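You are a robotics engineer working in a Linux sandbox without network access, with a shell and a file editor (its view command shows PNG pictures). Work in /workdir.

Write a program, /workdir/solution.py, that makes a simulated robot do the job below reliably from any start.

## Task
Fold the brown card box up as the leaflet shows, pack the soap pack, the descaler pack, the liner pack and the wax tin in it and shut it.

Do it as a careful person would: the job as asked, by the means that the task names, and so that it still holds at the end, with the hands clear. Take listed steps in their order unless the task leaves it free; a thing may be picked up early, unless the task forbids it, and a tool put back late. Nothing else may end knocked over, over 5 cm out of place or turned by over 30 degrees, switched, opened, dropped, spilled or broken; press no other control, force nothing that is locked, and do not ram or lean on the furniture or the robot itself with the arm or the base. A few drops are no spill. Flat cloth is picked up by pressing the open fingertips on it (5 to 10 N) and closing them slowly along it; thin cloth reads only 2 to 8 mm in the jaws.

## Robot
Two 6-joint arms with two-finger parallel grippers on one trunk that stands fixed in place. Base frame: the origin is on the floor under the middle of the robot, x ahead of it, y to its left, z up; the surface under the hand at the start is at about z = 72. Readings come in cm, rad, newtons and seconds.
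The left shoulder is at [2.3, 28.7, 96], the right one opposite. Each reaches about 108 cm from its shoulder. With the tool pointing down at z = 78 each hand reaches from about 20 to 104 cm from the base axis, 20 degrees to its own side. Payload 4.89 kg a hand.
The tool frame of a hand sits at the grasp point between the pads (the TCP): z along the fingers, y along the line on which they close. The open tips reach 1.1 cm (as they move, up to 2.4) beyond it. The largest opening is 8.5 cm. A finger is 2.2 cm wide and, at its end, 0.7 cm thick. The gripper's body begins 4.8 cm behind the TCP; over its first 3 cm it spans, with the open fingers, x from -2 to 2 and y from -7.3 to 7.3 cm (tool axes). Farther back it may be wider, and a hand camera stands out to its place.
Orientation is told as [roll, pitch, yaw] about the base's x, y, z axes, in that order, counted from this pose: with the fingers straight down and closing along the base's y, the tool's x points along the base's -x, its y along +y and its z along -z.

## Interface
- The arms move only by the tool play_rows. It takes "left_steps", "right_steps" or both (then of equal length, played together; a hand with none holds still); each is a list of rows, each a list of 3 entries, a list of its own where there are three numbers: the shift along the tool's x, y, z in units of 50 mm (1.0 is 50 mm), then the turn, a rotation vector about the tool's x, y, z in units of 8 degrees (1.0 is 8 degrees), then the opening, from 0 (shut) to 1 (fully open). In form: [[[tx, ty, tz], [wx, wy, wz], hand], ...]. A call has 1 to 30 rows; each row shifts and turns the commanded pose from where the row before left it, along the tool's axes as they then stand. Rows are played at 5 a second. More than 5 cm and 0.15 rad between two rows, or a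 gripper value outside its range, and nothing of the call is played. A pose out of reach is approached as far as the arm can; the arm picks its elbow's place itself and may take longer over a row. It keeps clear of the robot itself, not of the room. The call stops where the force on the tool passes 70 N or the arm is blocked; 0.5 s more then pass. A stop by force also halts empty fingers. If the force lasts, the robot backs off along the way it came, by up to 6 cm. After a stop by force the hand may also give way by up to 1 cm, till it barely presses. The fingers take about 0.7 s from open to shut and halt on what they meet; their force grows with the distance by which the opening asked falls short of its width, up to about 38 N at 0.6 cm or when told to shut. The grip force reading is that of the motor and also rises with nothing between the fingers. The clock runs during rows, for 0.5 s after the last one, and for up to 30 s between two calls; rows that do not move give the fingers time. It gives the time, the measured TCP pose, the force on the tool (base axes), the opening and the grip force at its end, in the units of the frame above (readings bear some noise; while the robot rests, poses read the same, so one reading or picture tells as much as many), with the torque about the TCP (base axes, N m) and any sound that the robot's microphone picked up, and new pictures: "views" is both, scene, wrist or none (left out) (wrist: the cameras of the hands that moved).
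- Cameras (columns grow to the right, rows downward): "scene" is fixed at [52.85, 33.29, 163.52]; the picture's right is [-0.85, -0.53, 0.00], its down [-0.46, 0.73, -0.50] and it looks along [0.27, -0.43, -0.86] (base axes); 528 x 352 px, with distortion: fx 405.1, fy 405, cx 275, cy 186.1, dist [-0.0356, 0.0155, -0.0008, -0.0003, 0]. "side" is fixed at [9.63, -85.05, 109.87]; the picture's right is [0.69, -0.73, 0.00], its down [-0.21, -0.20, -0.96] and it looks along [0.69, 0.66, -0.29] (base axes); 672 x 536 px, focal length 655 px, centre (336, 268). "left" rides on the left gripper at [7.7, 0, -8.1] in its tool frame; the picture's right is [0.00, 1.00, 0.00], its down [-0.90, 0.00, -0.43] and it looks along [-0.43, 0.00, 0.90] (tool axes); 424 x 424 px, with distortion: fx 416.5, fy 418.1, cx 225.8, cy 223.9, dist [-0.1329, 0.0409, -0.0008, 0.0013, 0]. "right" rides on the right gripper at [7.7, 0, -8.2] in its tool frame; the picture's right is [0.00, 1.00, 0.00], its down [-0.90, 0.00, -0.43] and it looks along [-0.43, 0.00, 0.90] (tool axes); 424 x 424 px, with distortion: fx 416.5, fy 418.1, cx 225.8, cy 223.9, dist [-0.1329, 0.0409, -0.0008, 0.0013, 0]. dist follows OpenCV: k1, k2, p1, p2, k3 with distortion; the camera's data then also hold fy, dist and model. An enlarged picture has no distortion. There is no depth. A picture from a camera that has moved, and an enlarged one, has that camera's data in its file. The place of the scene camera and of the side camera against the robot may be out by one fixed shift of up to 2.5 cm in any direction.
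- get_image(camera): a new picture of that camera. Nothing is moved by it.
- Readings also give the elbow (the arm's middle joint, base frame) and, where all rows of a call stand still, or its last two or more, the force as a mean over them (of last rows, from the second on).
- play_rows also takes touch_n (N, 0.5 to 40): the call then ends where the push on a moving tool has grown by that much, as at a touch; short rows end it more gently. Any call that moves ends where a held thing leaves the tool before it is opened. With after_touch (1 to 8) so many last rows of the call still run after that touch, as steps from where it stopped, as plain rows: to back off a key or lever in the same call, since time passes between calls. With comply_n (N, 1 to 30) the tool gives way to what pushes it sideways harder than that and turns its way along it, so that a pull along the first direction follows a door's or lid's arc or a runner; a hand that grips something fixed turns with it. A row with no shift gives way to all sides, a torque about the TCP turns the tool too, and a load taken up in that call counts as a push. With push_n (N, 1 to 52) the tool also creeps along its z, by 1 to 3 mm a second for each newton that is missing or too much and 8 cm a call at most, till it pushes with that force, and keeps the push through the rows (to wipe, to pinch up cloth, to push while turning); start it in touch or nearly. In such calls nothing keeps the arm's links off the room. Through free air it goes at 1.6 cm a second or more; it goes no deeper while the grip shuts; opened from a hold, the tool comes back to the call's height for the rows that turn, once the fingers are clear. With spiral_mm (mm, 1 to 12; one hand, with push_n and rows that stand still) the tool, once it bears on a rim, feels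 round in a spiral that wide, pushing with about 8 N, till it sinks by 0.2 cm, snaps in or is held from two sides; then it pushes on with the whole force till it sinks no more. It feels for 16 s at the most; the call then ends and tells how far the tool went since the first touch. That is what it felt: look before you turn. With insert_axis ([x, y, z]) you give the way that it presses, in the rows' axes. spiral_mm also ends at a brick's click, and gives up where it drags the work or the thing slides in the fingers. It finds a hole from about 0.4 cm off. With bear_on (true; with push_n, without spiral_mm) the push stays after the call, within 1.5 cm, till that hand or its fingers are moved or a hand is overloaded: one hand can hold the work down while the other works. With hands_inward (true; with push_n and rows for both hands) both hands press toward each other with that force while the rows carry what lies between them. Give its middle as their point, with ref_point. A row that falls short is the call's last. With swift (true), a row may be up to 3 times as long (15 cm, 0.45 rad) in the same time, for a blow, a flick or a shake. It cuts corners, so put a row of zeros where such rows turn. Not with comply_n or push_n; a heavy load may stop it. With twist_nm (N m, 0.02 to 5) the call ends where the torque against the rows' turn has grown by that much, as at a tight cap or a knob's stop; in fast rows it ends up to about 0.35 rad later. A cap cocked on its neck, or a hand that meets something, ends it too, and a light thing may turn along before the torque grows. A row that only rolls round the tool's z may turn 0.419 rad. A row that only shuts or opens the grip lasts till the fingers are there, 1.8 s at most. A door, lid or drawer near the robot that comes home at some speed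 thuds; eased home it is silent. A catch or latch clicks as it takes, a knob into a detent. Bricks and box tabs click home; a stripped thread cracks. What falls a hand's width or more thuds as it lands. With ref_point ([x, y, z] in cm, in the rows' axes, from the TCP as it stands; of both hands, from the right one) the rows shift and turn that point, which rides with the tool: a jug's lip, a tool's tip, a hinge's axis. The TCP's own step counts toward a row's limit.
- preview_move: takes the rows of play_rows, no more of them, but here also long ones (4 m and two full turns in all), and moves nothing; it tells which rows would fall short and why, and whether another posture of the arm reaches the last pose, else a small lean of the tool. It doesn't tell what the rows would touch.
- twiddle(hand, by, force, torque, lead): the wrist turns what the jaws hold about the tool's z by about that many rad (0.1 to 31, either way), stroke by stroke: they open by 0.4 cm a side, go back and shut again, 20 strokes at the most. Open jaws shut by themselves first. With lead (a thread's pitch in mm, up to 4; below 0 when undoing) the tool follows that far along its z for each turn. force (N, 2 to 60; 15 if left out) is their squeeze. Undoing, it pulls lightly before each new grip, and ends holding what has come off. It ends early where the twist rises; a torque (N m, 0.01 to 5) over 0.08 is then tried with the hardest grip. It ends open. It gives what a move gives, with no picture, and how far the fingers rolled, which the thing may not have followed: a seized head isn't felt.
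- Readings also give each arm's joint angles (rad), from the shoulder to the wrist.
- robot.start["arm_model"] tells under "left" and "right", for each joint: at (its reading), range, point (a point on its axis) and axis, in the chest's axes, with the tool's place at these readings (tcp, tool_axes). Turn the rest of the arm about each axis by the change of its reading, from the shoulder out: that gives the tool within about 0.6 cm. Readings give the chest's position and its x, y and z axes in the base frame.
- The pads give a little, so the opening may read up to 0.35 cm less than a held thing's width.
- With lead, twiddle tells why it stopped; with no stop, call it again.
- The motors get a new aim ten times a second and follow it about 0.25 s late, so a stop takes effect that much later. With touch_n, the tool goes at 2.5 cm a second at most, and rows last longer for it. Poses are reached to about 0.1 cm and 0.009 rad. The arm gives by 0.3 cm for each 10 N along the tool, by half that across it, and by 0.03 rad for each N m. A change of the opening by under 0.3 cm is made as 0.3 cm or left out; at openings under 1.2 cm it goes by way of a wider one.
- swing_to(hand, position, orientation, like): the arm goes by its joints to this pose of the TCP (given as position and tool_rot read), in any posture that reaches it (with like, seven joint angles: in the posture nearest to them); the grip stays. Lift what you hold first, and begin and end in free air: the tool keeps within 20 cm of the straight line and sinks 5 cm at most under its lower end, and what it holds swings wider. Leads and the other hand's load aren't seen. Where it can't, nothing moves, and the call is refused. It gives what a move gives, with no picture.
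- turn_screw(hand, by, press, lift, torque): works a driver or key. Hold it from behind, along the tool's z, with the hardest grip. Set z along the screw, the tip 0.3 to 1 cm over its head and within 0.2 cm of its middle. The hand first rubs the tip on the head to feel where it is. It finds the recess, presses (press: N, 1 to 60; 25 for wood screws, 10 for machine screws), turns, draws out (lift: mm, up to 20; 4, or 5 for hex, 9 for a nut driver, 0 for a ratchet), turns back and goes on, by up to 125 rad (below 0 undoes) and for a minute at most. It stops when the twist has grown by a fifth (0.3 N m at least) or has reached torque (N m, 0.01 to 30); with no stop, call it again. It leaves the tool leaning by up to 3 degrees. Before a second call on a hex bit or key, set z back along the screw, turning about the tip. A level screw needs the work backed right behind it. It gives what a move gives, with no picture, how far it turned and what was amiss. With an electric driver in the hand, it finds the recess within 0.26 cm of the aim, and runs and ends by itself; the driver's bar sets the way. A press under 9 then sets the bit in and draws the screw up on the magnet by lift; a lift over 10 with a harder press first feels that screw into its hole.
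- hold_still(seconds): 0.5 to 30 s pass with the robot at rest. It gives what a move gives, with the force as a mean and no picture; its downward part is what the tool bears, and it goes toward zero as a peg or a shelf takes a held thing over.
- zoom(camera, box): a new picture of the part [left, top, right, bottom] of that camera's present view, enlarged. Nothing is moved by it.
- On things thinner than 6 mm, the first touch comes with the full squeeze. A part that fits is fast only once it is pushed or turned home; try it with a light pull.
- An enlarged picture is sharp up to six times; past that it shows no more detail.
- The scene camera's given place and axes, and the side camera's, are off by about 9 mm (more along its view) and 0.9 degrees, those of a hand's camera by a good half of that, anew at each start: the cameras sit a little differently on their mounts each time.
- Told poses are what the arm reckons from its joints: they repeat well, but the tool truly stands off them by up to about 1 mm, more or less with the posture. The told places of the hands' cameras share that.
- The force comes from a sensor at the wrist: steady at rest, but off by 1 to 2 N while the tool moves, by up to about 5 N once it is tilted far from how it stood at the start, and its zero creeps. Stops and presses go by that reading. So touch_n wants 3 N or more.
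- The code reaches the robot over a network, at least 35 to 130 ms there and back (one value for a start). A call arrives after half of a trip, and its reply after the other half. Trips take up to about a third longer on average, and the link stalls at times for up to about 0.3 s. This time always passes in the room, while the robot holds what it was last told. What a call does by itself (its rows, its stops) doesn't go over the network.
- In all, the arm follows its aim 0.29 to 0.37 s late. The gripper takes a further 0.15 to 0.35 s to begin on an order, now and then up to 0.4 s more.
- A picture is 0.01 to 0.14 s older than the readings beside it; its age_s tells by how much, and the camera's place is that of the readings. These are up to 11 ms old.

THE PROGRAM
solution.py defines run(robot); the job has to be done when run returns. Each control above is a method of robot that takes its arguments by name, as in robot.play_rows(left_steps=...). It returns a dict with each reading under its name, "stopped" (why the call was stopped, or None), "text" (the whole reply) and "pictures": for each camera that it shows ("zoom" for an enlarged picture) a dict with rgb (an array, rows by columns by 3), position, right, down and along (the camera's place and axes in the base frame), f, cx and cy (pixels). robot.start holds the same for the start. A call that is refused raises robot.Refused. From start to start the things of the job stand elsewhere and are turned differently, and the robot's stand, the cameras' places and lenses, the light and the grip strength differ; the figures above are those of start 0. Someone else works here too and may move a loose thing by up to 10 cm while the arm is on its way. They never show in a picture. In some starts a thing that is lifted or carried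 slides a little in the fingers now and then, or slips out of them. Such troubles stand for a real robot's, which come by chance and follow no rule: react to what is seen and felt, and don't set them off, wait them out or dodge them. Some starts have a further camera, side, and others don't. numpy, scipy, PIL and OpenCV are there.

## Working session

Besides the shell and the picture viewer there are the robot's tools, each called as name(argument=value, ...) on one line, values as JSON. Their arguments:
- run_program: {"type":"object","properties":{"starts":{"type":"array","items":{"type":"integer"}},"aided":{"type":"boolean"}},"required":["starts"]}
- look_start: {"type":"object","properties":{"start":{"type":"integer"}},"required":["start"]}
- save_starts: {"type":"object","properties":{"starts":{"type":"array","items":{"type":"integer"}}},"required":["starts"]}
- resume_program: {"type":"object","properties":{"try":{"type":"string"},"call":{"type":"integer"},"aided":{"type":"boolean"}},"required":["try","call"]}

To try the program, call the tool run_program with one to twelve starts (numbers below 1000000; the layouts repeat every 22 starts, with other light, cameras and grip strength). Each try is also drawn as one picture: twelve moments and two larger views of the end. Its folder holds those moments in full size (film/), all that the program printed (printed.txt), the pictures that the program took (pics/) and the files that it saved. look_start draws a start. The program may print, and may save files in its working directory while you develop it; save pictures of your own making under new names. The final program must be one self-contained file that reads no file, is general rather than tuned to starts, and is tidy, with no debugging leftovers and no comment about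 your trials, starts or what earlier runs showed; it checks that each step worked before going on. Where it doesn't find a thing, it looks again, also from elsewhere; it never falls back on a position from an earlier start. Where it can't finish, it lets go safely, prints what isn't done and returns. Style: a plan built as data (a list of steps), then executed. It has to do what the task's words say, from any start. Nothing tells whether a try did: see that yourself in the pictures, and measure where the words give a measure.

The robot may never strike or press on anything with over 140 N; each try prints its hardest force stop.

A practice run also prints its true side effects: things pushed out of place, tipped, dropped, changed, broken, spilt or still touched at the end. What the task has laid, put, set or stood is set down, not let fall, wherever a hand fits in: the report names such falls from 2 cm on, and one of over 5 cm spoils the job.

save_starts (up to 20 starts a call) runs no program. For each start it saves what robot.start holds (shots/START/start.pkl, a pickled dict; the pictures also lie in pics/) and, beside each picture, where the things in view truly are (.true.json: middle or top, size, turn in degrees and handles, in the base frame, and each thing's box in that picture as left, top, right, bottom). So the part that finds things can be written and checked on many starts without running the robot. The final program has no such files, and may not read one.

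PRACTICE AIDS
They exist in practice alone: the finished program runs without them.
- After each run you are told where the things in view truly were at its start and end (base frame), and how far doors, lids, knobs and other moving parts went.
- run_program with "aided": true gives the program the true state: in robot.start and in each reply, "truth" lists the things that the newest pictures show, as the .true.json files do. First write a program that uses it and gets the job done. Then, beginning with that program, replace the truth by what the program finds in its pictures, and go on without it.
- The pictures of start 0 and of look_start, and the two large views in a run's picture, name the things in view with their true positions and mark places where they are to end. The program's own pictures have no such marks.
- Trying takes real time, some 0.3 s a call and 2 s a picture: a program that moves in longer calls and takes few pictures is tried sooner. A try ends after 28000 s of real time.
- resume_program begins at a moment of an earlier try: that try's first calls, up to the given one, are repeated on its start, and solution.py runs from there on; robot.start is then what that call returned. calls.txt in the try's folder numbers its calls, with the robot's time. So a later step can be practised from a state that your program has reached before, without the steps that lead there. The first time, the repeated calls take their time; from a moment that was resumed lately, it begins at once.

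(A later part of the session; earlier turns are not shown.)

run_program(starts=[4,6,10,11,12,13,16,18,19,21,20,1], aided=true)

```text
start 4: the program ran to its end; ended at 423 s after 181 calls; force stops 0; side effects: none; picture: runs/046_start4/film.png
truly, at the start (base frame, cm): brown card box middle [73.7, -26.4, 72.1], turned -110.0 degrees; soap pack middle [66.6, -1.2, 73.0], turned 63.0 degrees; brown card box inside top [73.8, -26.5, 72.3], turned -110.0 degrees; descaler pack middle [92.6, 6.5, 72.9], turned 52.0 degrees; liner pack middle [66.3, 10.4, 73.0], turned 128.0 degrees; wax tin middle [79.8, -1.8, 72.9], turned -97.0 degrees; brown card box right front ear middle [59.5, -33.1, 72.1], turned to -0.0 degrees (shut 90.0, open 0.0); brown card box right side middle [69.9, -36.9, 72.1], turned to 0.0 degrees (shut 90.0, open 0.0); brown card box front wall middle [63.4, -22.7, 72.1], turned to -0.0 degrees (shut 90.0, open 0.0); brown card box wall top middle [60.8, -21.8, 72.1], turned to -0.0 degrees (shut 90.0, open 0.0); brown card box inner wall middle [58.2, -20.8, 72.1], turned to 0.0 degrees (shut 90.0, open 0.0); lift rod middle [73.4, 34.7, 82.8], turned -90.0 degrees; brown card box right back ear middle [80.1, -40.6, 72.1], turned to 0.0 degrees (shut 90.0, open 0.0); brown card box back wall middle [83.9, -30.1, 72.1], turned to -0.0 degrees (shut 90.0, open 0.0); brown card box left front ear middle [67.1, -12.2, 72.1], turned to -0.0 degrees (shut 90.0, open 0.0); brown card box left side middle [77.5, -16.0, 72.1], turned to 0.0 degrees (shut 90.0, open 0.0)
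truly, at the end (base frame, cm): brown card box middle [58.6, -21.4, 72.2], turned -179.0 degrees; soap pack middle [81.0, 8.9, 73.0], turned -24.0 degrees; brown card box inside top [58.6, -21.6, 72.3], turned -179.0 degrees; descaler pack middle [92.6, 6.5, 72.9], turned 52.0 degrees; liner pack middle [66.3, 10.4, 73.0], turned 128.0 degrees; wax tin middle [79.8, -1.8, 72.9], turned -97.0 degrees; brown card box right back ear middle [52.4, -30.3, 75.0], turned to 74.7 degrees (shut 90.0, open 0.0); brown card box left back ear middle [65.3, -30.2, 75.1], turned to 73.0 degrees (shut 90.0, open 0.0); brown card box back wall middle [58.8, -32.3, 72.2], turned to 0.0 degrees (shut 90.0, open 0.0); brown card box inner wall middle [58.4, -5.0, 72.2], turned to 0.1 degrees (shut 90.0, open 0.0); brown card box wall top middle [58.4, -7.7, 72.2], turned to -0.1 degrees (shut 90.0, open 0.0); brown card box front wall middle [58.5, -10.5, 72.2], turned to 0.0 degrees (shut 90.0, open 0.0); brown card box left front ear middle [64.9, -12.4, 75.1], turned to 74.0 degrees (shut 90.0, open 0.0); brown card box right front ear middle [52.2, -12.7, 75.0], turned to 75.4 degrees (shut 90.0, open 0.0); brown card box right side middle [49.6, -21.5, 74.6], turned to 80.4 degrees (shut 90.0, open 0.0); brown card box left side middle [67.8, -21.2, 74.6], turned to 78.6 degrees (shut 90.0, open 0.0)
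truly, parts that move: brown card box right front ear turns from 90 (shut) to 0 (open) degrees: -0 at the start, -75.2 to 144.7 on the way, 75.4 at the end; brown card box right side turns from 90 (shut) to 0 (open) degrees: 0 at the start, 0 to 160 on the way, 80.4 at the end; brown card box front wall turns from 90 (shut) to 0 (open) degrees: -0 at the start, -0 to -0 on the way, 0 at the end; brown card box wall top turns from 90 (shut) to 0 (open) degrees: -0 at the start, -0.1 to -0 on the way, -0.1 at the end; brown card box inner wall turns from 90 (shut) to 0 (open) degrees: 0 at the start, 0 to 0.1 on the way, 0.1 at the end; brown card box right back ear turns from 90 (shut) to 0 (open) degrees: 0 at the start, -75.2 to 143.2 on the way, 74.7 at the end; brown card box back wall turns from 90 (shut) to 0 (open) degrees: -0 at the start, -0 to -0 on the way, 0 at the end; brown card box left front ear turns from 90 (shut) to 0 (open) degrees: -0 at the start, -71.6 to 141.7 on the way, 74 at the end
[0] find the box and the four th
  [18] survey err=(-0.07,0.00,-0.0)
  home [ 58.4 -22. ] edge 39.7 wax  err=[0. 0. 0.] at [-25.2  -2.6   0.9] desc err=[-0.1  0.1 -0.1] at [-37.4   6.6   0.9] soap err=[-0.   0.1  0.3] at [-21.3 -15.2   1. ] line err=[ 0.   0.  -0.2] at [-32.1 -19.5   1. ]
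[18] bring the box to where both 
  [22] take soap err=[-0.1 -0.2 -0.4] at [-21.3 -15.4   1. ] left tilt 0 w 4.5
  [29] located soap err=[0.  0.1 0.3] at [-35.7  -5.1   1. ]
  [45] seen err=(-0.04,0.03,0.0) rs=59/55
  [57] seen err=(0.04,-0.05,-0.5)
[57] size the box up with both ha
  [60] seen err=(0.05,-0.07,-0.6)
  [66] seen err=(-0.08,-0.15,-0.4)
[66] raise the right side
  [78] seen err=(-0.03,-0.13,-0.3) rs=85/83 rbe=-36/-37 rfe=-36/-38
[78] raise the left side
  [93] seen err=(-0.08,-0.14,-0.2) ls=83/81 lbe=-34/-35 lfe=-34/-35
[93] turn the back ears in
  [106] seen err=(-0.03,-0.13,-0.1) rs=82/83 rbe=75/77 lbe=73/79
[106] turn the front ears in
  [118] seen err=(-0.03,-0.14,-0.1) rfe=76/81 ls=79/81 lfe=74/81
[118] crease the inner wall
crease the inner wall: the finger does not catch the panel's edge
  [132] seen err=(-0.09,-0.12,0.3) fw=0/9 iw=0/-19
crease the inner wall: the finger does not catch the panel's edge
  [158] seen err=(-0.04,-0.09,-0.4)
crease the inner wall: the finger does not catch the panel's edge
GAVE UP
end 181 calls 2107 s sim 423.1

start 6: the program ran to its end; ended at 398 s after 173 calls; force stops 0; side effects: none; picture: runs/046_start6/film.png
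truly, at the start (base frame, cm): brown card box middle [82.4, -23.0, 72.1], turned 136.0 degrees; soap pack middle [69.8, 16.1, 73.0], turned 15.0 degrees; brown card box inside top [82.3, -23.1, 72.3], turned 136.0 degrees; descaler pack middle [67.1, 27.0, 72.9], turned 33.0 degrees; liner pack middle [71.1, 4.7, 73.0], turned 26.0 degrees; wax tin middle [78.6, 22.0, 72.9], turned -12.0 degrees; lift rod middle [68.5, 44.7, 82.8], turned -90.0 degrees; rod stand middle [68.3, 44.5, 75.0], turned -90.0 degrees; brown card box right lid wing middle [60.2, -31.6, 72.1], turned to 0.0 degrees (shut 90.0, open 0.0); brown card box right back ear middle [66.9, -23.1, 72.1], turned to 0.0 degrees (shut 90.0, open 0.0); pedal pad middle [64.8, 54.5, 72.5], turned -90.0 degrees; hinge bracket middle [72.6, 54.6, 74.0], turned -90.0 degrees; yellow tray middle [49.6, 47.0, 73.4], turned -90.0 degrees; brown card box lid middle [67.7, -38.3, 72.1], turned to 0.0 degrees (shut 90.0, open 0.0); brown card box back wall middle [74.9, -30.9, 72.1], turned to -0.0 degrees (shut 90.0, open 0.0); brown card box lid flap middle [60.8, -45.5, 72.1], turned to 0.0 degrees (shut 90.0, open 0.0)
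truly, at the end (base frame, cm): brown card box middle [58.5, -16.9, 72.2], turned -178.0 degrees; soap pack middle [69.8, 16.1, 73.0], turned 15.0 degrees; brown card box inside top [58.5, -17.1, 72.3], turned -178.0 degrees; descaler pack middle [67.1, 27.0, 72.9], turned 33.0 degrees; liner pack middle [71.1, 4.7, 73.0], turned 26.0 degrees; wax tin middle [78.6, 22.0, 72.9], turned -12.0 degrees; brown card box left back ear middle [65.3, -25.5, 75.1], turned to 73.3 degrees (shut 90.0, open 0.0); brown card box right back ear middle [52.3, -26.0, 75.1], turned to 73.7 degrees (shut 90.0, open 0.0); brown card box back wall middle [58.9, -27.8, 72.2], turned to 0.0 degrees (shut 90.0, open 0.0); brown card box inner wall middle [57.8, -0.5, 72.2], turned to 0.0 degrees (shut 90.0, open 0.0); brown card box wall top middle [57.9, -3.2, 72.2], turned to -0.1 degrees (shut 90.0, open 0.0); brown card box front wall middle [58.0, -6.0, 72.2], turned to 0.0 degrees (shut 90.0, open 0.0); brown card box right front ear middle [51.7, -8.3, 75.1], turned to 74.1 degrees (shut 90.0, open 0.0); brown card box left front ear middle [64.5, -7.8, 75.1], turned to 73.7 degrees (shut 90.0, open 0.0); brown card box left side middle [67.6, -16.5, 74.6], turned to 78.7 degrees (shut 90.0, open 0.0); brown card box right side middle [49.3, -17.2, 74.6], turned to 78.8 degrees (shut 90.0, open 0.0)
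truly, parts that move: brown card box right lid wing turns from 90 (shut) to 0 (open) degrees: 0 at the start, 0 to 0 on the way, 0 at the end; brown card box right back ear turns from 90 (shut) to 0 (open) degrees: 0 at the start, -72 to 141.4 on the way, 73.7 at the end; brown card box lid turns from 90 (shut) to 0 (open) degrees: 0 at the start, 0 to 0.2 on the way, -0 at the end; brown card box back wall turns from 90 (shut) to 0 (open) degrees: -0 at the start, -0 to 0.1 on the way, 0 at the end; brown card box lid flap turns from 90 (shut) to 0 (open) degrees: 0 at the start, 0 to 0 on the way, 0 at the end; brown card box right side turns from 90 (shut) to 0 (open) degrees: 0 at the start, 0 to 159.1 on the way, 78.8 at the end; brown card box right front ear turns from 90 (shut) to 0 (open) degrees: -0 at the start, -72 to 142.6 on the way, 74.1 at the end; brown card box front wall turns from 90 (shut) to 0 (open) degrees: -0 at the start, -0 to -0 on the way, 0 at the end
[0] find the box and the four th
  [18] survey err=(0.05,-0.00,0.2)
  home [ 57.4 -18. ] edge 35.7 wax  err=[ 0.1 -0.1  0. ] at [ 34.  -29.8   0.9] desc err=[ 0.2 -0.1 -0.6] at [ 45.7 -25.4   0.9] soap err=[ 0.1 -0.   0.2] at [ 36.2 -19.4   1. ] line err=[0.2 0.1 0.2] at [ 27.4 -12.1   1. ]
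[18] bring the box to where both 
  [36] seen err=(0.05,-0.04,0.4) ls=60/58
  [47] seen err=(-0.00,-0.15,-0.1)
[47] size the box up with both ha
  [50] seen err=(-0.02,-0.15,-0.1)
  [56] seen err=(-0.08,-0.09,0.1)
[56] raise the right side
  [73] seen err=(-0.02,-0.10,0.2) rs=83/82 rbe=-34/-36 rfe=-34/-34
[73] raise the left side
  [84] seen err=(-0.03,-0.09,0.2) ls=83/82 lbe=-35/-36 lfe=-35/-36
[84] turn the back ears in
  [97] seen err=(0.03,-0.10,0.2) rbe=74/78 lbe=73/82
[97] turn the front ears in
  [109] seen err=(-0.08,-0.03,0.2) rs=79/82 rfe=74/85 ls=79/82 lfe=74/79
[109] crease the inner wall
crease the inner wall: the finger does not catch the panel's edge
  [124] seen err=(-0.07,-0.03,0.5) fw=0/6 iw=0/-14
crease the inner wall: the finger does not catch the panel's edge
  [150] seen err=(-0.06,-0.02,0.0)
crease the inner wall: the finger does not catch the panel's edge
GAVE UP
end 173 calls 2029 s sim 397.9

start 10: the program ran to its end; ended at 214 s after 106 calls; force stops 0; side effects: none; picture: runs/046_start10/film.png
truly, at the start (base frame, cm): brown card box middle [76.2, -20.7, 72.1], turned 130.0 degrees; soap pack middle [62.1, 7.1, 73.0], turned -92.0 degrees; brown card box inside top [76.1, -20.8, 72.3], turned 130.0 degrees; descaler pack middle [63.9, 17.3, 72.9], turned -98.0 degrees; liner pack middle [81.8, 21.0, 73.0], turned -71.0 degrees; wax tin middle [70.6, 4.8, 72.9], turned -34.0 degrees; lift rod middle [73.5, 44.7, 82.8], turned -90.0 degrees; rod stand middle [73.3, 44.5, 75.0], turned -90.0 degrees; brown card box right lid wing middle [53.3, -26.9, 72.1], turned to 0.0 degrees (shut 90.0, open 0.0); brown card box right back ear middle [60.8, -19.2, 72.1], turned to 0.0 degrees (shut 90.0, open 0.0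); brown card box lid middle [60.0, -34.4, 72.1], turned to 0.0 degrees (shut 90.0, open 0.0); brown card box back wall middle [67.9, -27.7, 72.1], turned to -0.0 degrees (shut 90.0, open 0.0); brown card box right side middle [69.1, -12.2, 72.1], turned to 0.0 degrees (shut 90.0, open 0.0); yellow tray middle [54.6, 47.0, 73.4], turned -90.0 degrees; brown card box lid flap middle [52.5, -40.8, 72.1], turned to 0.0 degrees (shut 90.0, open 0.0); leaflet middle [101.3, 21.9, 85.3], turned -90.0 degrees
truly, at the end (base frame, cm): brown card box middle [75.9, -20.2, 72.2], turned 131.0 degrees; soap pack middle [55.2, 13.2, 73.0], turned -31.0 degrees; brown card box inside top [75.8, -20.3, 72.3], turned 131.0 degrees; descaler pack middle [63.9, 17.3, 72.9], turned -98.0 degrees; liner pack middle [81.8, 21.0, 73.0], turned -71.0 degrees; wax tin middle [72.9, 5.2, 72.9], turned -38.0 degrees; brown card box right side middle [68.7, -11.8, 72.2], turned to 0.0 degrees (shut 90.0, open 0.0); brown card box left side middle [83.1, -28.7, 72.2], turned to 0.0 degrees (shut 90.0, open 0.0); brown card box back wall middle [67.6, -27.3, 72.2], turned to 0.0 degrees (shut 90.0, open 0.0); brown card box left back ear middle [74.9, -35.7, 72.2], turned to 0.1 degrees (shut 90.0, open 0.0); brown card box right back ear middle [60.5, -18.8, 72.2], turned to 0.1 degrees (shut 90.0, open 0.0); brown card box right front ear middle [77.0, -4.7, 72.2], turned to 0.0 degrees (shut 90.0, open 0.0); brown card box front wall middle [84.2, -13.2, 72.2], turned to 0.0 degrees (shut 90.0, open 0.0); brown card box left front ear middle [91.5, -21.5, 72.2], turned to -0.0 degrees (shut 90.0, open 0.0); brown card box wall top middle [86.3, -11.3, 72.2], turned to -0.0 degrees (shut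 90.0, open 0.0); brown card box lid middle [59.8, -34.0, 72.2], turned to -0.0 degrees (shut 90.0, open 0.0)
truly, parts that move: brown card box right lid wing turns from 90 (shut) to 0 (open) degrees: 0 at the start, 0 to 0 on the way, 0 at the end; brown card box right back ear turns from 90 (shut) to 0 (open) degrees: 0 at the start, 0 to 0.1 on the way, 0.1 at the end; brown card box lid turns from 90 (shut) to 0 (open) degrees: 0 at the start, 0 to 0 on the way, -0 at the end; brown card box back wall turns from 90 (shut) to 0 (open) degrees: -0 at the start, -0 to -0 on the way, 0 at the end; brown card box right side turns from 90 (shut) to 0 (open) degrees: 0 at the start, 0 to 0.1 on the way, 0 at the end; brown card box lid flap turns from 90 (shut) to 0 (open) degrees: 0 at the start, 0 to 0 on the way, 0 at the end; brown card box right front ear turns from 90 (shut) to 0 (open) degrees: -0 at the start, -0 to -0 on the way, 0 at the end; brown card box front wall turns from 90 (shut) to 0 (open) degrees: -0 at the start, -0 to -0 on the way, 0 at the end
[0] find the box and the four th
  [18] survey err=(-0.01,0.03,0.2)
  home [ 58.4 -18. ] edge 39.7 wax  err=[0.1 0.  0. ] at [ 23.1 -12.2   0.9] desc err=[0.  0.  0.3] at [ 36.9 -15.1   0.9] soap err=[ 0.1  0.1 -0.1] at [30.3 -7.2  1. ] line err=[ 0.   0.1 -0.2] at [ 28.2 -31.2   1. ]
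[18] bring the box to where both 
  [22] take soap err=[-0.  -0.1  0.9] at [30.4 -7.1  1. ] left tilt 0 w 4.5
  [29] located soap err=[-0.   0.   0.1] at [39.4 -5.8  1. ]
bring the box to where both hands reach it: the finger does not catch the panel's edge
  [44] seen err=(-0.13,0.03,0.4)
bring the box to where both hands reach it: the finger does not catch the panel's edge
  [71] seen err=(-0.10,0.11,0.5)
  [87] take wax  err=[0.1 0.  0. ] at [ 22.4 -12.2   1. ] left tilt 0 w 5.4
  [94] located wax  err=[ 0.1 -0.1  0. ] at [ 21.4 -14.3   0.9]
bring the box to where both hands reach it: the finger does not catch the panel's edge
GAVE UP
end 106 calls 1319 s sim 213.8

start 11: the program ran to its end; ended at 391 s after 170 calls; force stops 0; side effects: none; picture: runs/046_start11/film.png
truly, at the start (base frame, cm): brown card box middle [74.8, -16.8, 72.1], turned -157.0 degrees; soap pack middle [70.5, 25.4, 73.0], turned 55.0 degrees; brown card box inside top [74.9, -17.0, 72.3], turned -157.0 degrees; descaler pack middle [67.8, 13.6, 72.9], turned -48.0 degrees; liner pack middle [84.5, 13.4, 73.0], turned 71.0 degrees; wax tin middle [94.6, 10.3, 72.9], turned -114.0 degrees; lift rod middle [78.4, 39.7, 82.8], turned -90.0 degrees; rod stand middle [78.3, 39.5, 75.0], turned -90.0 degrees; yellow tray middle [59.6, 42.0, 73.4], turned -90.0 degrees; pedal pad middle [74.8, 49.5, 72.5], turned -90.0 degrees; brown card box right back ear middle [68.8, -31.1, 72.1], turned to 0.0 degrees (shut 90.0, open 0.0); hinge bracket middle [82.6, 49.6, 74.0], turned -90.0 degrees; brown card box right side middle [64.5, -21.1, 72.1], turned to 0.0 degrees (shut 90.0, open 0.0); brown card box right lid wing middle [73.8, -40.6, 72.1], turned to 0.0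 degrees (shut 90.0, open 0.0); brown card box back wall middle [79.0, -26.9, 72.1], turned to -0.0 degrees (shut 90.0, open 0.0); brown card box right front ear middle [60.3, -11.0, 72.1], turned to -0.0 degrees (shut 90.0, open 0.0)
truly, at the end (base frame, cm): brown card box middle [62.4, -19.0, 72.2], turned -180.0 degrees; soap pack middle [70.5, 25.4, 73.0], turned 55.0 degrees; brown card box inside top [62.4, -19.2, 72.3], turned -180.0 degrees; descaler pack middle [67.8, 13.6, 72.9], turned -48.0 degrees; liner pack middle [84.5, 13.4, 73.0], turned 71.0 degrees; wax tin middle [94.6, 10.3, 72.9], turned -114.0 degrees; brown card box left back ear middle [69.0, -27.8, 75.1], turned to 73.9 degrees (shut 90.0, open 0.0); brown card box right back ear middle [56.0, -27.9, 75.0], turned to 74.4 degrees (shut 90.0, open 0.0); brown card box back wall middle [62.5, -29.9, 72.2], turned to 0.0 degrees (shut 90.0, open 0.0); brown card box inner wall middle [62.4, -2.6, 72.2], turned to 0.0 degrees (shut 90.0, open 0.0); brown card box wall top middle [62.4, -5.4, 72.2], turned to -0.1 degrees (shut 90.0, open 0.0); brown card box front wall middle [62.4, -8.1, 72.2], turned to 0.0 degrees (shut 90.0, open 0.0); brown card box right front ear middle [56.1, -10.2, 75.1], turned to 73.8 degrees (shut 90.0, open 0.0); brown card box left front ear middle [68.7, -10.2, 75.1], turned to 75.8 degrees (shut 90.0, open 0.0); brown card box left side middle [71.6, -19.0, 74.6], turned to 79.0 degrees (shut 90.0, open 0.0); brown card box right side middle [53.4, -19.1, 74.6], turned to 79.7 degrees (shut 90.0, open 0.0)
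truly, parts that move: brown card box right back ear turns from 90 (shut) to 0 (open) degrees: 0 at the start, -71.8 to 143.2 on the way, 74.4 at the end; brown card box right side turns from 90 (shut) to 0 (open) degrees: 0 at the start, 0 to 159 on the way, 79.7 at the end; brown card box right lid wing turns from 90 (shut) to 0 (open) degrees: 0 at the start, 0 to 0 on the way, 0 at the end; brown card box back wall turns from 90 (shut) to 0 (open) degrees: -0 at the start, -0 to 0.1 on the way, 0 at the end; brown card box right front ear turns from 90 (shut) to 0 (open) degrees: -0 at the start, -71.8 to 141.7 on the way, 73.8 at the end; brown card box front wall turns from 90 (shut) to 0 (open) degrees: -0 at the start, -0 to -0 on the way, 0 at the end; brown card box left side turns from 90 (shut) to 0 (open) degrees: 0 at the start, 0 to 158.5 on the way, 79 at the end; brown card box left front ear turns from 90 (shut) to 0 (open) degrees: -0 at the start, -69.9 to 141.4 on the way, 75.8 at the end
[0] find the box and the four th
  [18] survey err=(0.07,0.10,-0.2)
  home [ 61.4 -20. ] edge 45.7 wax  err=[0.3 0.2 0. ] at [-28.7 -17.2   0.9] desc err=[ 0.2  0.2 -0.6] at [ -5.3 -30.7   0.9] soap err=[ 0.1  0.1 -0.1] at [-12.3 -40.5   1. ] line err=[ 0.2  0.2 -0.2] at [-20.6 -24.    1. ]
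[18] bring the box to where both 
  [33] seen err=(0.07,0.10,-0.0) rs=58/54
  [44] seen err=(-0.05,-0.00,-0.1)
[44] size the box up with both ha
  [47] seen err=(-0.03,-0.00,-0.1)
  [53] seen err=(-0.04,0.08,-0.1)
[53] raise the right side
  [65] seen err=(-0.06,0.13,-0.0) rs=84/82 rbe=-34/-37 rfe=-34/-35
[65] raise the left side
  [82] seen err=(-0.00,0.14,0.1) ls=82/82 lbe=-32/-34 lfe=-32/-34
[82] turn the back ears in
  [95] seen err=(-0.03,0.11,0.1) rbe=74/80 lbe=74/84
[95] turn the front ears in
  [107] seen err=(-0.05,0.08,0.1) rs=80/82 rfe=74/83 ls=79/82 lfe=76/81
[107] crease the inner wall
crease the inner wall: the finger does not catch the panel's edge
  [121] seen err=(-0.03,0.15,0.6) iw=0/-9
crease the inner wall: the finger does not catch the panel's edge
  [147] seen err=(-0.08,0.14,0.1) fw=0/5
crease the inner wall: the finger does not catch the panel's edge
GAVE UP
end 170 calls 2018 s sim 391.1

start 12: the program ran to its end; ended at 635 s after 273 calls; force stops 0; side effects: none; picture: runs/046_start12/film.png
truly, at the start (base frame, cm): brown card box middle [81.8, -18.3, 72.1], turned 143.0 degrees; soap pack middle [67.6, 9.3, 73.0], turned -8.0 degrees; brown card box inside top [81.7, -18.5, 72.3], turned 143.0 degrees; descaler pack middle [81.1, 24.7, 72.9], turned 95.0 degrees; liner pack middle [69.8, 17.8, 73.0], turned -69.0 degrees; wax tin middle [58.6, 14.5, 72.9], turned 26.0 degrees; brown card box right back ear middle [66.4, -20.4, 72.1], turned to 0.0 degrees (shut 90.0, open 0.0); brown card box right lid wing middle [60.8, -29.6, 72.1], turned to 0.0 degrees (shut 90.0, open 0.0); brown card box back wall middle [75.3, -27.1, 72.1], turned to -0.0 degrees (shut 90.0, open 0.0); brown card box lid middle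 [69.1, -35.3, 72.1], turned to 0.0 degrees (shut 90.0, open 0.0); brown card box right side middle [72.9, -11.7, 72.1], turned to 0.0 degrees (shut 90.0, open 0.0); brown card box lid flap middle [63.2, -43.3, 72.1], turned to 0.0 degrees (shut 90.0, open 0.0); brown card box left lid wing middle [77.0, -41.6, 72.1], turned to 0.0 degrees (shut 90.0, open 0.0); lift rod middle [73.5, 49.7, 82.8], turned -90.0 degrees; brown card box left back ear middle [84.2, -33.6, 72.1], turned to 0.0 degrees (shut 90.0, open 0.0); brown card box right front ear middle [79.4, -2.9, 72.1], turned to -0.0 degrees (shut 90.0, open 0.0)
truly, at the end (base frame, cm): brown card box middle [58.2, -10.1, 72.2], turned -178.0 degrees; soap pack middle [49.0, 19.2, 73.0], turned -28.0 degrees; brown card box inside top [58.2, -10.3, 72.3], turned -178.0 degrees; descaler pack middle [81.1, 24.7, 72.9], turned 95.0 degrees; liner pack middle [69.8, 17.8, 73.0], turned -69.0 degrees; wax tin middle [58.9, 21.1, 72.9], turned 21.0 degrees; brown card box left back ear middle [64.4, -17.9, 74.7], turned to 92.9 degrees (shut 90.0, open 0.0); brown card box right lid wing middle [48.7, -32.0, 72.2], turned to -0.0 degrees (shut 90.0, open 0.0); brown card box back wall middle [58.5, -21.0, 72.2], turned to -0.0 degrees (shut 90.0, open 0.0); brown card box lid middle [58.8, -31.3, 72.2], turned to 0.0 degrees (shut 90.0, open 0.0); brown card box left lid wing middle [68.9, -31.4, 72.2], turned to 0.2 degrees (shut 90.0, open 0.0); brown card box right back ear middle [52.4, -18.3, 74.7], turned to 92.3 degrees (shut 90.0, open 0.0); brown card box left side middle [66.9, -9.9, 74.6], turned to 88.6 degrees (shut 90.0, open 0.0); brown card box lid flap middle [59.1, -41.2, 72.2], turned to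 0.0 degrees (shut 90.0, open 0.0); brown card box right side middle [49.4, -10.4, 74.6], turned to 88.6 degrees (shut 90.0, open 0.0); brown card box wall top middle [57.9, -2.0, 77.1], turned to 80.0 degrees (shut 90.0, open 0.0)
truly, parts that move: brown card box right back ear turns from 90 (shut) to 0 (open) degrees: 0 at the start, -72.9 to 172 on the way, 92.3 at the end; brown card box right lid wing turns from 90 (shut) to 0 (open) degrees: 0 at the start, 0 to 0 on the way, -0 at the end; brown card box back wall turns from 90 (shut) to 0 (open) degrees: -0 at the start, -1 to -0 on the way, -0 at the end; brown card box lid turns from 90 (shut) to 0 (open) degrees: 0 at the start, 0 to 0.1 on the way, 0 at the end; brown card box right side turns from 90 (shut) to 0 (open) degrees: 0 at the start, 0 to 159.3 on the way, 88.6 at the end; brown card box lid flap turns from 90 (shut) to 0 (open) degrees: 0 at the start, 0 to 0 on the way, 0 at the end; brown card box left lid wing turns from 90 (shut) to 0 (open) degrees: 0 at the start, 0 to 0.2 on the way, 0.2 at the end; brown card box left back ear turns from 90 (shut) to 0 (open) degrees: 0 at the start, -70.4 to 172 on the way, 92.9 at the end
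[0] find the box and the four th
  [18] survey err=(-0.10,-0.05,0.3)
  home [ 56.9 -10. ] edge 39.7 wax  err=[0.1 0.  0. ] at [ 38.1 -12.6   0.9] desc err=[0.  0.  0.1] at [ 26.2 -34.2   0.9] soap err=[0.  0.  0.5] at [ 27.8 -13.8   1. ] line err=[0.1 0.  0.1] at [ 31.1 -21.9   1. ]
[18] bring the box to where both 
  [22] take wax  err=[0.2 0.1 0. ] at [ 38.  -12.4   0.9] left tilt 0 w 5.4
  [29] located wax  err=[ 0.1 -0.   0. ] at [ 41.8 -18.    0.9]
  [33] located soap err=[0.1 0.  0.5] at [ 33.7 -13.3   1. ]
  [37] take soap err=[ 0.1 -0.   0.5] at [ 33.7 -13.3   1. ] left tilt 0 w 4.5
  [44] located soap err=[ 0.1 -0.   0. ] at [ 48.6 -10.6   1. ]
bring the box to where both hands reach it: the finger does not catch the panel's edge
  [59] seen err=(-0.08,-0.03,0.4)
  [86] seen err=(-0.12,-0.04,-0.3) rs=57/55
  [97] seen err=(-0.03,-0.07,-0.1)
[97] size the box up with both ha
  [100] seen err=(-0.03,-0.08,-0.1)
  [106] seen err=(-0.05,-0.13,-0.0)
[106] raise the right side
  [118] seen err=(-0.01,-0.09,0.1) rs=84/82 rbe=-35/-36 rfe=-35/-36
[118] raise the left side
  [134] seen err=(-0.06,-0.09,0.1) ls=82/82 lbe=-33/-33 lfe=-33/-34
[134] turn the back ears in
  [146] seen err=(-0.02,-0.13,0.2) rbe=74/78 lbe=74/81
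[146] turn the front ears in
  [158] seen err=(-0.04,-0.13,0.2) rs=79/82 rfe=76/83 ls=79/82 lfe=74/81
[158] crease the inner wall
  [171] seen err=(-0.08,-0.08,-0.3) fw=5/1 iw=79/82
[171] raise the front wall and loc
  [193] seen err=(-0.04,-0.10,0.4) fw=90/93 wt=80/84 iw=99/95 rs=89/88 rfe=90/90 ls=89/88 lfe=90/90
[193] square the back ears
  [205] seen err=(-0.02,-0.05,0.3) rbe=92/95 lbe=93/95
[205] fold the lid's right wing up
fold the lid's right wing up: the finger does not catch the panel's edge
  [220] seen err=(-0.06,-0.11,0.5)
fold the lid's right wing up: the finger does not catch the panel's edge
  [248] seen err=(-0.05,-0.09,-0.5)
fold the lid's right wing up: the finger does not catch the panel's edge
GAVE UP
end 273 calls 2616 s sim 635.1

start 13: the program ran to its end; ended at 833 s after 318 calls; force stops 0; side effects: none; picture: runs/046_start13/film.png
truly, at the start (base frame, cm): brown card box middle [78.9, -20.0, 72.1], turned -143.0 degrees; soap pack middle [92.4, 16.0, 73.0], turned 167.0 degrees; brown card box inside top [79.0, -20.1, 72.3], turned -143.0 degrees; descaler pack middle [87.7, 5.0, 72.9], turned 143.0 degrees; liner pack middle [73.8, 8.2, 73.0], turned 138.0 degrees; wax tin middle [101.8, 5.8, 72.9], turned 20.0 degrees; brown card box right front ear middle [63.4, -18.0, 72.1], turned to -0.0 degrees (shut 90.0, open 0.0); brown card box right side middle [70.1, -26.7, 72.1], turned to 0.0 degrees (shut 90.0, open 0.0); brown card box front wall middle [72.3, -11.3, 72.1], turned to -0.0 degrees (shut 90.0, open 0.0); brown card box wall top middle [70.6, -9.1, 72.1], turned to -0.0 degrees (shut 90.0, open 0.0); brown card box inner wall middle [68.9, -6.9, 72.1], turned to 0.0 degrees (shut 90.0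, open 0.0); lift rod middle [83.4, 39.7, 82.8], turned -90.0 degrees; brown card box right back ear middle [76.7, -35.3, 72.1], turned to 0.0 degrees (shut 90.0, open 0.0); brown card box back wall middle [85.5, -28.6, 72.1], turned to -0.0 degrees (shut 90.0, open 0.0); brown card box left front ear middle [81.0, -4.5, 72.1], turned to -0.0 degrees (shut 90.0, open 0.0); rod stand middle [83.3, 39.5, 75.0], turned -90.0 degrees
truly, at the end (base frame, cm): brown card box middle [68.1, -14.3, 72.1], turned -178.0 degrees; soap pack middle [64.9, -11.6, 73.3], turned 93.0 degrees; brown card box inside top [68.1, -14.5, 72.3], turned -178.0 degrees; descaler pack middle [71.5, -17.6, 73.2], turned -178.0 degrees; liner pack middle [71.1, -11.4, 73.3], turned -87.0 degrees; wax tin middle [65.2, -18.5, 73.2], turned 73.0 degrees
truly, parts that move: brown card box right front ear turns from 90 (shut) to 0 (open) degrees: -0 at the start, -71.9 to 142.8 on the way, 89.6 at the end; brown card box right side turns from 90 (shut) to 0 (open) degrees: 0 at the start, 0 to 159 on the way, 89.7 at the end; brown card box front wall turns from 90 (shut) to 0 (open) degrees: -0 at the start, -0.1 to 91.3 on the way, 89.5 at the end; brown card box wall top turns from 90 (shut) to 0 (open) degrees: -0 at the start, -0 to 81.5 on the way, 79.8 at the end; brown card box inner wall turns from 90 (shut) to 0 (open) degrees: 0 at the start, 0 to 147.5 on the way, 99.2 at the end; brown card box right back ear turns from 90 (shut) to 0 (open) degrees: 0 at the start, -71.9 to 172 on the way, 91.2 at the end; brown card box back wall turns from 90 (shut) to 0 (open) degrees: -0 at the start, -0.6 to 90.6 on the way, 87.8 at the end; brown card box left front ear turns from 90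 (shut) to 0 (open) degrees: -0 at the start, -68.2 to 142.2 on the way, 89.6 at the end
[0] find the box and the four th
  [18] survey err=(0.08,-0.07,0.4)
  home [ 66.4 -14. ] edge 50.7 wax  err=[ 0.3 -0.1  0. ] at [-33.9  -6.7   0.9] desc err=[ 0.1 -0.1  0.8] at [-22.2 -14.6   0.9] soap err=[ 0.1 -0.3  0.4] at [-32.6 -20.5   1. ] line err=[ 0.2 -0.1  0.5] at [-13.1 -25.6   1. ]
[18] bring the box to where both 
  [22] take line err=[ 0.1 -0.1  0.2] at [-13.1 -25.6   1. ] right tilt 0 w 4.4
  [29] located line err=[ 0.2 -0.  -0.4] at [-17.2 -25.9   1. ]
  [46] seen err=(0.08,-0.07,-0.5) rs=58/53
  [57] seen err=(-0.04,-0.12,0.5)
[57] size the box up with both ha
  [60] seen err=(-0.04,-0.12,0.5)
  [66] seen err=(-0.02,-0.06,0.5)
[66] raise the right side
  [78] seen err=(0.05,-0.09,-0.5) rs=83/82 rbe=-34/-37 rfe=-34/-34
[78] raise the left side
  [94] seen err=(-0.02,-0.05,-0.4) ls=82/81 lbe=-32/-33 lfe=-32/-33
[94] turn the back ears in
  [107] seen err=(0.02,-0.10,-0.3) rbe=75/85 lbe=74/87
[107] turn the front ears in
  [119] seen err=(0.03,-0.11,-0.3) rs=80/82 rfe=74/85 ls=79/81 lfe=74/85
[119] crease the inner wall
  [132] seen err=(0.08,-0.10,-0.3) iw=77/79
[132] raise the front wall and loc
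  [154] seen err=(0.07,-0.07,-0.5) fw=90/93 wt=80/84 iw=99/95 rs=89/87 rfe=90/90 ls=89/89 lfe=90/90
[154] square the back ears
  [166] seen err=(0.13,-0.12,0.2) rbe=92/94 lbe=93/95
[166] fold the lid's right wing up
  [182] seen err=(0.00,-0.13,0.2) rw=100/99
[182] fold the lid's left wing up
  [197] seen err=(0.01,-0.13,0.2) lw=100/99
[197] fold the lid's flap up
  [212] seen err=(-0.01,-0.08,0.1) flap=47/45
[212] pack the wax tin
  [216] take wax  err=[ 0.3 -0.   0. ] at [-34.6 -18.8   1. ] left tilt 32 w 5.4
  [223] located wax  err=[ 0.1 -0.1  0. ] at [-21.6   5.8   0.9]
  [227] take wax  err=[0.2 0.  0. ] at [-21.6   5.9   1. ] right tilt 0 w 5.4
  [238] seen err=(-0.03,-0.14,0.1)
[238] pack the descaler pack
  [242] take desc err=[ 0.1  0.1 -0.6] at [-20.4 -18.6   1. ] left tilt 0 w 4.2
  [254] seen err=(-0.00,-0.11,0.1)
[254] pack the soap pack
  [258] take soap err=[ 0.1 -0.   0.4] at [-25.6 -29.4   1. ] left tilt 0 w 4.5
  [269] seen err=(-0.01,-0.11,0.1)
[269] pack the liner pack
  [273] take line err=[-0.1  0.2 -1.6] at [-10.1 -24.8   1. ] right tilt 0 w 4.4
  [284] seen err=(-0.02,-0.15,0.1)
[284] lift the lid
  [297] seen err=(-0.04,-0.14,0.3) bw=0/17
[297] shut the lid
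  [317] seen err=(0.09,-0.06,0.3) bw=88/88 lid=95/90 flap=85/86
[317] take the hands away
end 318 calls 3222 s sim 832.9

start 16: the program ran to its end; ended at 917 s after 371 calls; force stops 0; side effects: none; picture: runs/046_start16/film.png
truly, at the start (base frame, cm): brown card box middle [73.5, -22.5, 72.1], turned 139.0 degrees; soap pack middle [71.7, 1.4, 73.0], turned -123.0 degrees; brown card box inside top [73.4, -22.6, 72.3], turned 139.0 degrees; descaler pack middle [74.2, 14.6, 72.9], turned -113.0 degrees; liner pack middle [87.2, 7.9, 73.0], turned -8.0 degrees; wax tin middle [97.0, -8.8, 72.9], turned 117.0 degrees; lift rod middle [78.4, 39.7, 82.8], turned -90.0 degrees; rod stand middle [78.3, 39.5, 75.0], turned -90.0 degrees; yellow tray middle [59.6, 42.0, 73.4], turned -90.0 degrees; pedal pad middle [74.8, 49.5, 72.5], turned -90.0 degrees; hinge bracket middle [82.6, 49.6, 74.0], turned -90.0 degrees; brown card box back wall middle [66.4, -30.7, 72.1], turned to -0.0 degrees (shut 90.0, open 0.0); brown card box left back ear middle [74.9, -37.9, 72.1], turned to 0.0 degrees (shut 90.0, open 0.0); brown card box lid middle [59.7, -38.6, 72.1], turned to 0.0 degrees (shut 90.0, open 0.0); brown card box right back ear middle [58.0, -23.5, 72.1], turned to 0.0 degrees (shut 90.0, open 0.0); brown card box left side middle [81.9, -29.7, 72.1], turned to 0.0 degrees (shut 90.0, open 0.0)
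truly, at the end (base frame, cm): brown card box middle [61.7, -19.7, 72.1], turned -178.0 degrees; soap pack middle [58.5, -17.0, 73.3], turned 92.0 degrees; brown card box inside top [61.7, -19.9, 72.3], turned -178.0 degrees; descaler pack middle [65.1, -23.1, 73.2], turned -178.0 degrees; liner pack middle [64.7, -17.3, 73.3], turned 91.0 degrees; wax tin middle [58.8, -23.7, 73.2], turned 79.0 degrees; yellow tray middle [59.6, 42.0, 73.4], turned -90.0 degrees; lift rod middle [78.4, 39.7, 82.8], turned -90.0 degrees
truly, parts that move: brown card box back wall turns from 90 (shut) to 0 (open) degrees: -0 at the start, -0.6 to 90.6 on the way, 87.6 at the end; brown card box left back ear turns from 90 (shut) to 0 (open) degrees: 0 at the start, -66.7 to 172 on the way, 89.6 at the end; brown card box lid turns from 90 (shut) to 0 (open) degrees: 0 at the start, -1.2 to 94.7 on the way, 94.7 at the end; brown card box right back ear turns from 90 (shut) to 0 (open) degrees: 0 at the start, -73.8 to 172 on the way, 89.6 at the end; brown card box left side turns from 90 (shut) to 0 (open) degrees: 0 at the start, 0 to 157.9 on the way, 89.6 at the end; brown card box right side turns from 90 (shut) to 0 (open) degrees: 0 at the start, 0 to 159.6 on the way, 89.6 at the end; brown card box right front ear turns from 90 (shut) to 0 (open) degrees: -0 at the start, -73.8 to 143.1 on the way, 89.6 at the end; brown card box front wall turns from 90 (shut) to 0 (open) degrees: -0 at the start, -0.1 to 91 on the way, 89.5 at the end
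6.1 -10.6   1. ]
  [43] seen err=(-0.02,-0.05,-0.3) rs=57/55
  [54] seen err=(0.09,-0.12,0.2)
[54] size the box up with both ha
  [57] seen err=(0.11,-0.13,0.2)
  [63] seen err=(0.09,-0.21,0.2)
[63] raise the right side
  [75] seen err=(-0.02,-0.17,0.4) rs=84/83 rbe=-35/-37 rfe=-35/-36
[75] raise the left side
  [91] seen err=(0.04,-0.14,0.4) ls=82/81 lbe=-32/-32 lfe=-31/-32
[91] turn the back ears in
  [103] seen err=(0.08,-0.14,0.4) rbe=74/78 lbe=74/83
[103] turn the front ears in
  [116] seen err=(-0.01,-0.16,0.4) rs=81/83 rfe=75/84 ls=77/81 lfe=74/83
[116] crease the inner wall
  [129] seen err=(0.02,-0.16,-0.2) fw=5/0 iw=79/80
[129] raise the front wall and loc
  [151] seen err=(0.04,-0.11,-0.3) fw=90/92 wt=80/84 iw=99/95 rs=89/88 rfe=90/90 ls=89/88 lfe=90/90
[151] square the back ears
  [164] seen err=(0.03,-0.12,0.4) rbe=92/95 lbe=93/95
[164] fold the lid's right wing up
  [181] seen err=(0.03,-0.11,0.4) rw=100/117
[181] fold the lid's left wing up
  [197] seen err=(0.03,-0.20,0.4) lw=100/100
[197] fold the lid's flap up
  [212] seen err=(0.05,-0.20,0.3) flap=47/50
[212] pack the wax tin
  [216] take wax  err=[0.1 0.  0. ] at [-35.7 -10.4   0.9] right tilt 20 w 5.4
pack the wax tin: the wax tin is not in the fingers
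  [223] seen err=(0.04,-0.25,0.3) lw=100/110
  [239] take wax  err=[ 0.3 -0.2  0. ] at [-13.9 -22.5   0.9] left tilt 0 w 5.4
  [250] seen err=(0.07,-0.26,0.2)
[250] pack the descaler pack
  [254] located desc err=[ 0.2 -0.  -0.3] at [-13.7 -43.    0.9]
  [258] take desc err=[-0.   0.1 -0.6] at [-14.  -42.9   1. ] left tilt 0 w 4.2
  [270] seen err=(0.04,-0.25,0.3)
[270] pack the soap pack
  [274] take soap err=[ 0.2 -0.2 -0.2] at [  8.  -29.1   1. ] left tilt 0 w 4.5
  [285] seen err=(0.07,-0.27,0.3)
[285] pack the liner pack
  [289] take line err=[0.3 0.  0.5] at [-26.1 -27.2   1. ] left tilt 0 w 4.4
pack the liner pack: stopped in row 6 (left hand): the held thing left the tool; the commanded pose is now the measured one
  [299] seen err=(0.06,-0.29,0.2) lid=0/-5
  [315] take line err=[ 0.   0.  -0.4] at [-13.5  -3.2   1. ] right tilt 0 w 7.0
  [322] located line err=[0.1 0.  0.2] at [-21.6  -8.6   1. ]
  [326] take line err=[ 0.1 -0.1 -0.1] at [-21.5  -8.6   1. ] right tilt 0 w 4.4
  [337] seen err=(0.06,-0.23,0.2)
[337] lift the lid
  [350] seen err=(0.07,-0.31,-0.6) bw=0/26
[350] shut the lid
  [370] seen err=(0.01,-0.10,-0.4) bw=88/87 lid=95/89 flap=85/86 rbe=90/95 lbe=90/95
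[370] take the hands away
end 371 calls 3240 s sim 916.7

start 18: the program ran to its end; ended at 312 s after 143 calls; force stops 0; side effects: none; picture: runs/046_start18/film.png
truly, at the start (base frame, cm): brown card box middle [81.4, -25.3, 72.1], turned 146.0 degrees; soap pack middle [63.1, -2.3, 73.0], turned 129.0 degrees; brown card box inside top [81.3, -25.4, 72.3], turned 146.0 degrees; descaler pack middle [92.8, 14.7, 72.9], turned 179.0 degrees; liner pack middle [94.2, -0.7, 73.0], turned 158.0 degrees; wax tin middle [80.3, 13.3, 72.9], turned 25.0 degrees; pedal lever middle [61.4, 59.0, 72.8], turned -90.0 degrees; brown card box right lid wing middle [61.1, -37.7, 72.1], turned to 0.0 degrees (shut 90.0, open 0.0); brown card box right back ear middle [66.2, -28.2, 72.1], turned to 0.0 degrees (shut 90.0, open 0.0); yellow tray middle [59.6, 42.0, 73.4], turned -90.0 degrees; brown card box right side middle [72.1, -19.2, 72.1], turned to 0.0 degrees (shut 90.0, open 0.0); brown card box lid middle [69.7, -43.0, 72.1], turned to 0.0 degrees (shut 90.0, open 0.0); dustbin foot middle [67.4, 73.0, 73.9], turned -90.0 degrees; brown card box back wall middle [75.4, -34.4, 72.1], turned to -0.0 degrees (shut 90.0, open 0.0); brown card box lid flap middle [64.2, -51.2, 72.1], turned to 0.0 degrees (shut 90.0, open 0.0)
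truly, at the end (base frame, cm): brown card box middle [61.4, -20.1, 72.2], turned -179.0 degrees; soap pack middle [71.0, 5.0, 73.0], turned 150.0 degrees; brown card box inside top [61.4, -20.3, 72.3], turned -179.0 degrees; descaler pack middle [92.8, 14.7, 72.9], turned 179.0 degrees; liner pack middle [81.0, 3.0, 73.0], turned -149.0 degrees; wax tin middle [80.3, 13.3, 72.9], turned 25.0 degrees; brown card box left front ear middle [71.2, -9.0, 74.3], turned to -0.0 degrees (shut 90.0, open 0.0); brown card box front wall middle [61.2, -9.2, 72.2], turned to 0.0 degrees (shut 90.0, open 0.0); brown card box right side middle [50.3, -20.2, 72.2], turned to -0.0 degrees (shut 90.0, open 0.0); brown card box wall top middle [61.2, -6.4, 72.2], turned to -0.0 degrees (shut 90.0, open 0.0); brown card box left side middle [71.3, -20.0, 74.3], turned to 59.1 degrees (shut 90.0, open 0.0); brown card box right front ear middle [50.1, -9.2, 72.2], turned to 0.1 degrees (shut 90.0, open 0.0); brown card box inner wall middle [61.2, -3.7, 72.2], turned to 0.0 degrees (shut 90.0, open 0.0); brown card box right back ear middle [50.4, -31.1, 72.2], turned to 0.1 degrees (shut 90.0, open 0.0); brown card box left back ear middle [71.4, -30.8, 74.3], turned to 0.0 degrees (shut 90.0, open 0.0); brown card box back wall middle [61.5, -31.0, 72.2], turned to -0.0 degrees (shut 90.0, open 0.0)
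truly, parts that move: brown card box right lid wing turns from 90 (shut) to 0 (open) degrees: 0 at the start, 0 to 0 on the way, 0 at the end; brown card box right back ear turns from 90 (shut) to 0 (open) degrees: 0 at the start, 0 to 0.1 on the way, 0.1 at the end; brown card box right side turns from 90 (shut) to 0 (open) degrees: 0 at the start, 0 to 0 on the way, -0 at the end; brown card box lid turns from 90 (shut) to 0 (open) degrees: 0 at the start, 0 to 0 on the way, 0 at the end; brown card box back wall turns from 90 (shut) to 0 (open) degrees: -0 at the start, -0 to -0 on the way, -0 at the end; brown card box lid flap turns from 90 (shut) to 0 (open) degrees: 0 at the start, 0 to 0 on the way, 0 at the end; brown card box right front ear turns from 90 (shut) to 0 (open) degrees: -0 at the start, -0 to 0.1 on the way, 0.1 at the end; brown card box front wall turns from 90 (shut) to 0 (open) degrees: -0 at the start, -0 to -0 on the way, 0 at the end
[0] find the box and the four th
  [18] survey err=(0.01,-0.11,0.5)
  home [ 60.4 -20. ] edge 44.7 wax  err=[0.1 0.  0. ] at [ 22.3 -31.7   0.9] desc err=[ 0.1 -0.1 -0.5] at [ 12.6 -39.7   0.9] soap err=[ 0.  -0.1 -0.3] at [28.  -9.2  1. ] line err=[ 0.2 -0.1  0.6] at [  3.  -27.7   1. ]
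[18] bring the box to where both 
  [22] take soap err=[ 0.1  0.  -0.2] at [28.1 -9.1  1. ] left tilt 0 w 4.5
  [29] located soap err=[0.  0.  0.2] at [ 25.5 -19.6   1. ]
  [33] take line err=[ 0. -0. -0.] at [  3.  -27.7   1. ] right tilt 32 w 4.4
  [40] located line err=[ 0.1 -0.1 -0.1] at [ 16.  -23.5   1. ]
  [56] seen err=(0.02,-0.18,-0.3) ls=59/59
  [67] seen err=(0.10,0.02,-0.3)
[67] size the box up with both ha
  [70] seen err=(0.11,0.13,-0.3)
  [76] seen err=(0.26,-0.15,-0.6)
[76] raise the right side
raise the right side: the finger does not catch the panel's edge
  [92] seen err=(0.22,-0.08,-0.7) iw=0/-5
raise the right side: the finger does not catch the panel's edge
  [119] seen err=(0.23,-0.05,-0.8)
raise the right side: the finger does not catch the panel's edge
GAVE UP
end 143 calls 1714 s sim 312.4

start 19: the program ran to its end; ended at 316 s after 147 calls; force stops 0; side effects: none; picture: runs/046_start19/film.png
truly, at the start (base frame, cm): brown card box middle [68.2, -33.9, 72.1], turned 89.0 degrees; soap pack middle [69.3, 7.5, 73.0], turned 69.0 degrees; brown card box inside top [68.1, -33.9, 72.3], turned 89.0 degrees; descaler pack middle [61.5, -8.7, 72.9], turned -130.0 degrees; liner pack middle [74.6, -11.0, 73.0], turned -22.0 degrees; wax tin middle [79.3, 3.6, 72.9], turned 56.0 degrees; lift rod middle [73.4, 24.7, 82.8], turned -90.0 degrees; yellow tray middle [54.6, 27.0, 73.4], turned -90.0 degrees; brown card box left back ear middle [57.1, -44.7, 72.1], turned to 0.0 degrees (shut 90.0, open 0.0); brown card box left side middle [67.9, -45.0, 72.1], turned to 0.0 degrees (shut 90.0, open 0.0); brown card box back wall middle [57.4, -33.6, 72.1], turned to -0.0 degrees (shut 90.0, open 0.0); brown card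 box left lid wing middle [46.4, -43.4, 72.1], turned to 0.0 degrees (shut 90.0, open 0.0); rod stand middle [73.3, 24.5, 75.0], turned -90.0 degrees; brown card box lid middle [47.0, -33.4, 72.1], turned to -0.0 degrees (shut 90.0, open 0.0); brown card box left front ear middle [78.9, -45.3, 72.1], turned to -0.0 degrees (shut 90.0, open 0.0); pedal pad middle [69.8, 34.5, 72.5], turned -90.0 degrees
truly, at the end (base frame, cm): brown card box middle [59.1, -20.2, 72.2], turned -180.0 degrees; soap pack middle [69.3, 7.5, 73.0], turned 69.0 degrees; brown card box inside top [59.1, -20.4, 72.3], turned -180.0 degrees; descaler pack middle [93.0, 31.0, 72.9], turned 173.0 degrees; liner pack middle [47.1, 55.1, 73.0], turned 18.0 degrees; wax tin middle [79.3, 3.6, 72.9], turned 56.0 degrees; brown card box front wall middle [59.0, -9.3, 72.2], turned to 0.0 degrees (shut 90.0, open 0.0); brown card box left front ear middle [68.9, -9.2, 74.3], turned to 0.0 degrees (shut 90.0, open 0.0); brown card box right side middle [48.0, -20.3, 72.2], turned to -0.0 degrees (shut 90.0, open 0.0); brown card box wall top middle [59.0, -6.5, 72.2], turned to 0.0 degrees (shut 90.0, open 0.0); brown card box inner wall middle [59.0, -3.8, 72.2], turned to 0.0 degrees (shut 90.0, open 0.0); brown card box left side middle [69.0, -20.2, 74.3], turned to 59.6 degrees (shut 90.0, open 0.0); brown card box right front ear middle [47.9, -9.3, 72.2], turned to 0.1 degrees (shut 90.0, open 0.0); brown card box right back ear middle [48.0, -31.1, 72.2], turned to 0.1 degrees (shut 90.0, open 0.0); brown card box back wall middle [59.1, -31.1, 72.2], turned to -0.0 degrees (shut 90.0, open 0.0); brown card box left back ear middle [69.0, -31.0, 74.3], turned to 0.0 degrees (shut 90.0,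 open 0.0)
truly, parts that move: brown card box left back ear turns from 90 (shut) to 0 (open) degrees: 0 at the start, 0 to 0 on the way, 0 at the end; brown card box left side turns from 90 (shut) to 0 (open) degrees: 0 at the start, 0 to 116.7 on the way, 59.6 at the end; brown card box back wall turns from 90 (shut) to 0 (open) degrees: -0 at the start, -0 to -0 on the way, -0 at the end; brown card box left lid wing turns from 90 (shut) to 0 (open) degrees: 0 at the start, 0 to 0 on the way, 0 at the end; brown card box lid turns from 90 (shut) to 0 (open) degrees: -0 at the start, -0 to -0 on the way, 0 at the end; brown card box left front ear turns from 90 (shut) to 0 (open) degrees: -0 at the start, -0 to -0 on the way, 0 at the end; brown card box right back ear turns from 90 (shut) to 0 (open) degrees: 0 at the start, 0 to 0.1 on the way, 0.1 at the end; brown card box right side turns from 90 (shut) to 0 (open) degrees: 0 at the start, 0 to 0.2 on the way, -0 at the end
[0] find the box and the four th
  [18] survey err=(-0.16,0.03,-0.5)
  home [ 58.4 -20. ] edge 39.7 wax  err=[-0.  0.  0.] at [ 37.8 -10.2   0.9] desc err=[ 0.  -0.1 -0.5] at [25.   7.2  0.9] soap err=[-0.1 -0.   0.3] at [41.4 -0.1  1. ] line err=[-0.   0.1 -0.2] at [23.  -5.9  1. ]
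[18] bring the box to where both 
  [22] take desc err=[-0.   0.   0.1] at [25.   7.3  1. ] left tilt 0 w 4.2
  [30] located desc err=[-0.1  0.   0.2] at [ 65.5 -23.2   0.9]
  [34] take line err=[-0.   0.  -0.2] at [23.1 -5.9  1. ] left tilt 0 w 4.4
  [41] located line err=[-0.   0.2 -0.6] at [88.4 23.3  1. ]
  [58] seen err=(-0.18,0.00,-0.3) ls=60/57
  [71] seen err=(-0.10,-0.09,-0.6)
[71] size the box up with both ha
  [74] seen err=(-0.09,-0.09,-0.6)
  [80] seen err=(-0.17,-0.08,-0.4)
[80] raise the right side
raise the right side: the finger does not catch the panel's edge
  [96] seen err=(-0.15,-0.07,0.4) fw=0/5 iw=0/-9
raise the right side: the finger does not catch the panel's edge
  [123] seen err=(-0.11,-0.10,0.3)
raise the right side: the finger does not catch the panel's edge
GAVE UP
end 147 calls 1770 s sim 315.9

start 21: the program ran to its end; ended at 578 s after 246 calls; force stops 0; side effects: none; picture: runs/046_start21/film.png
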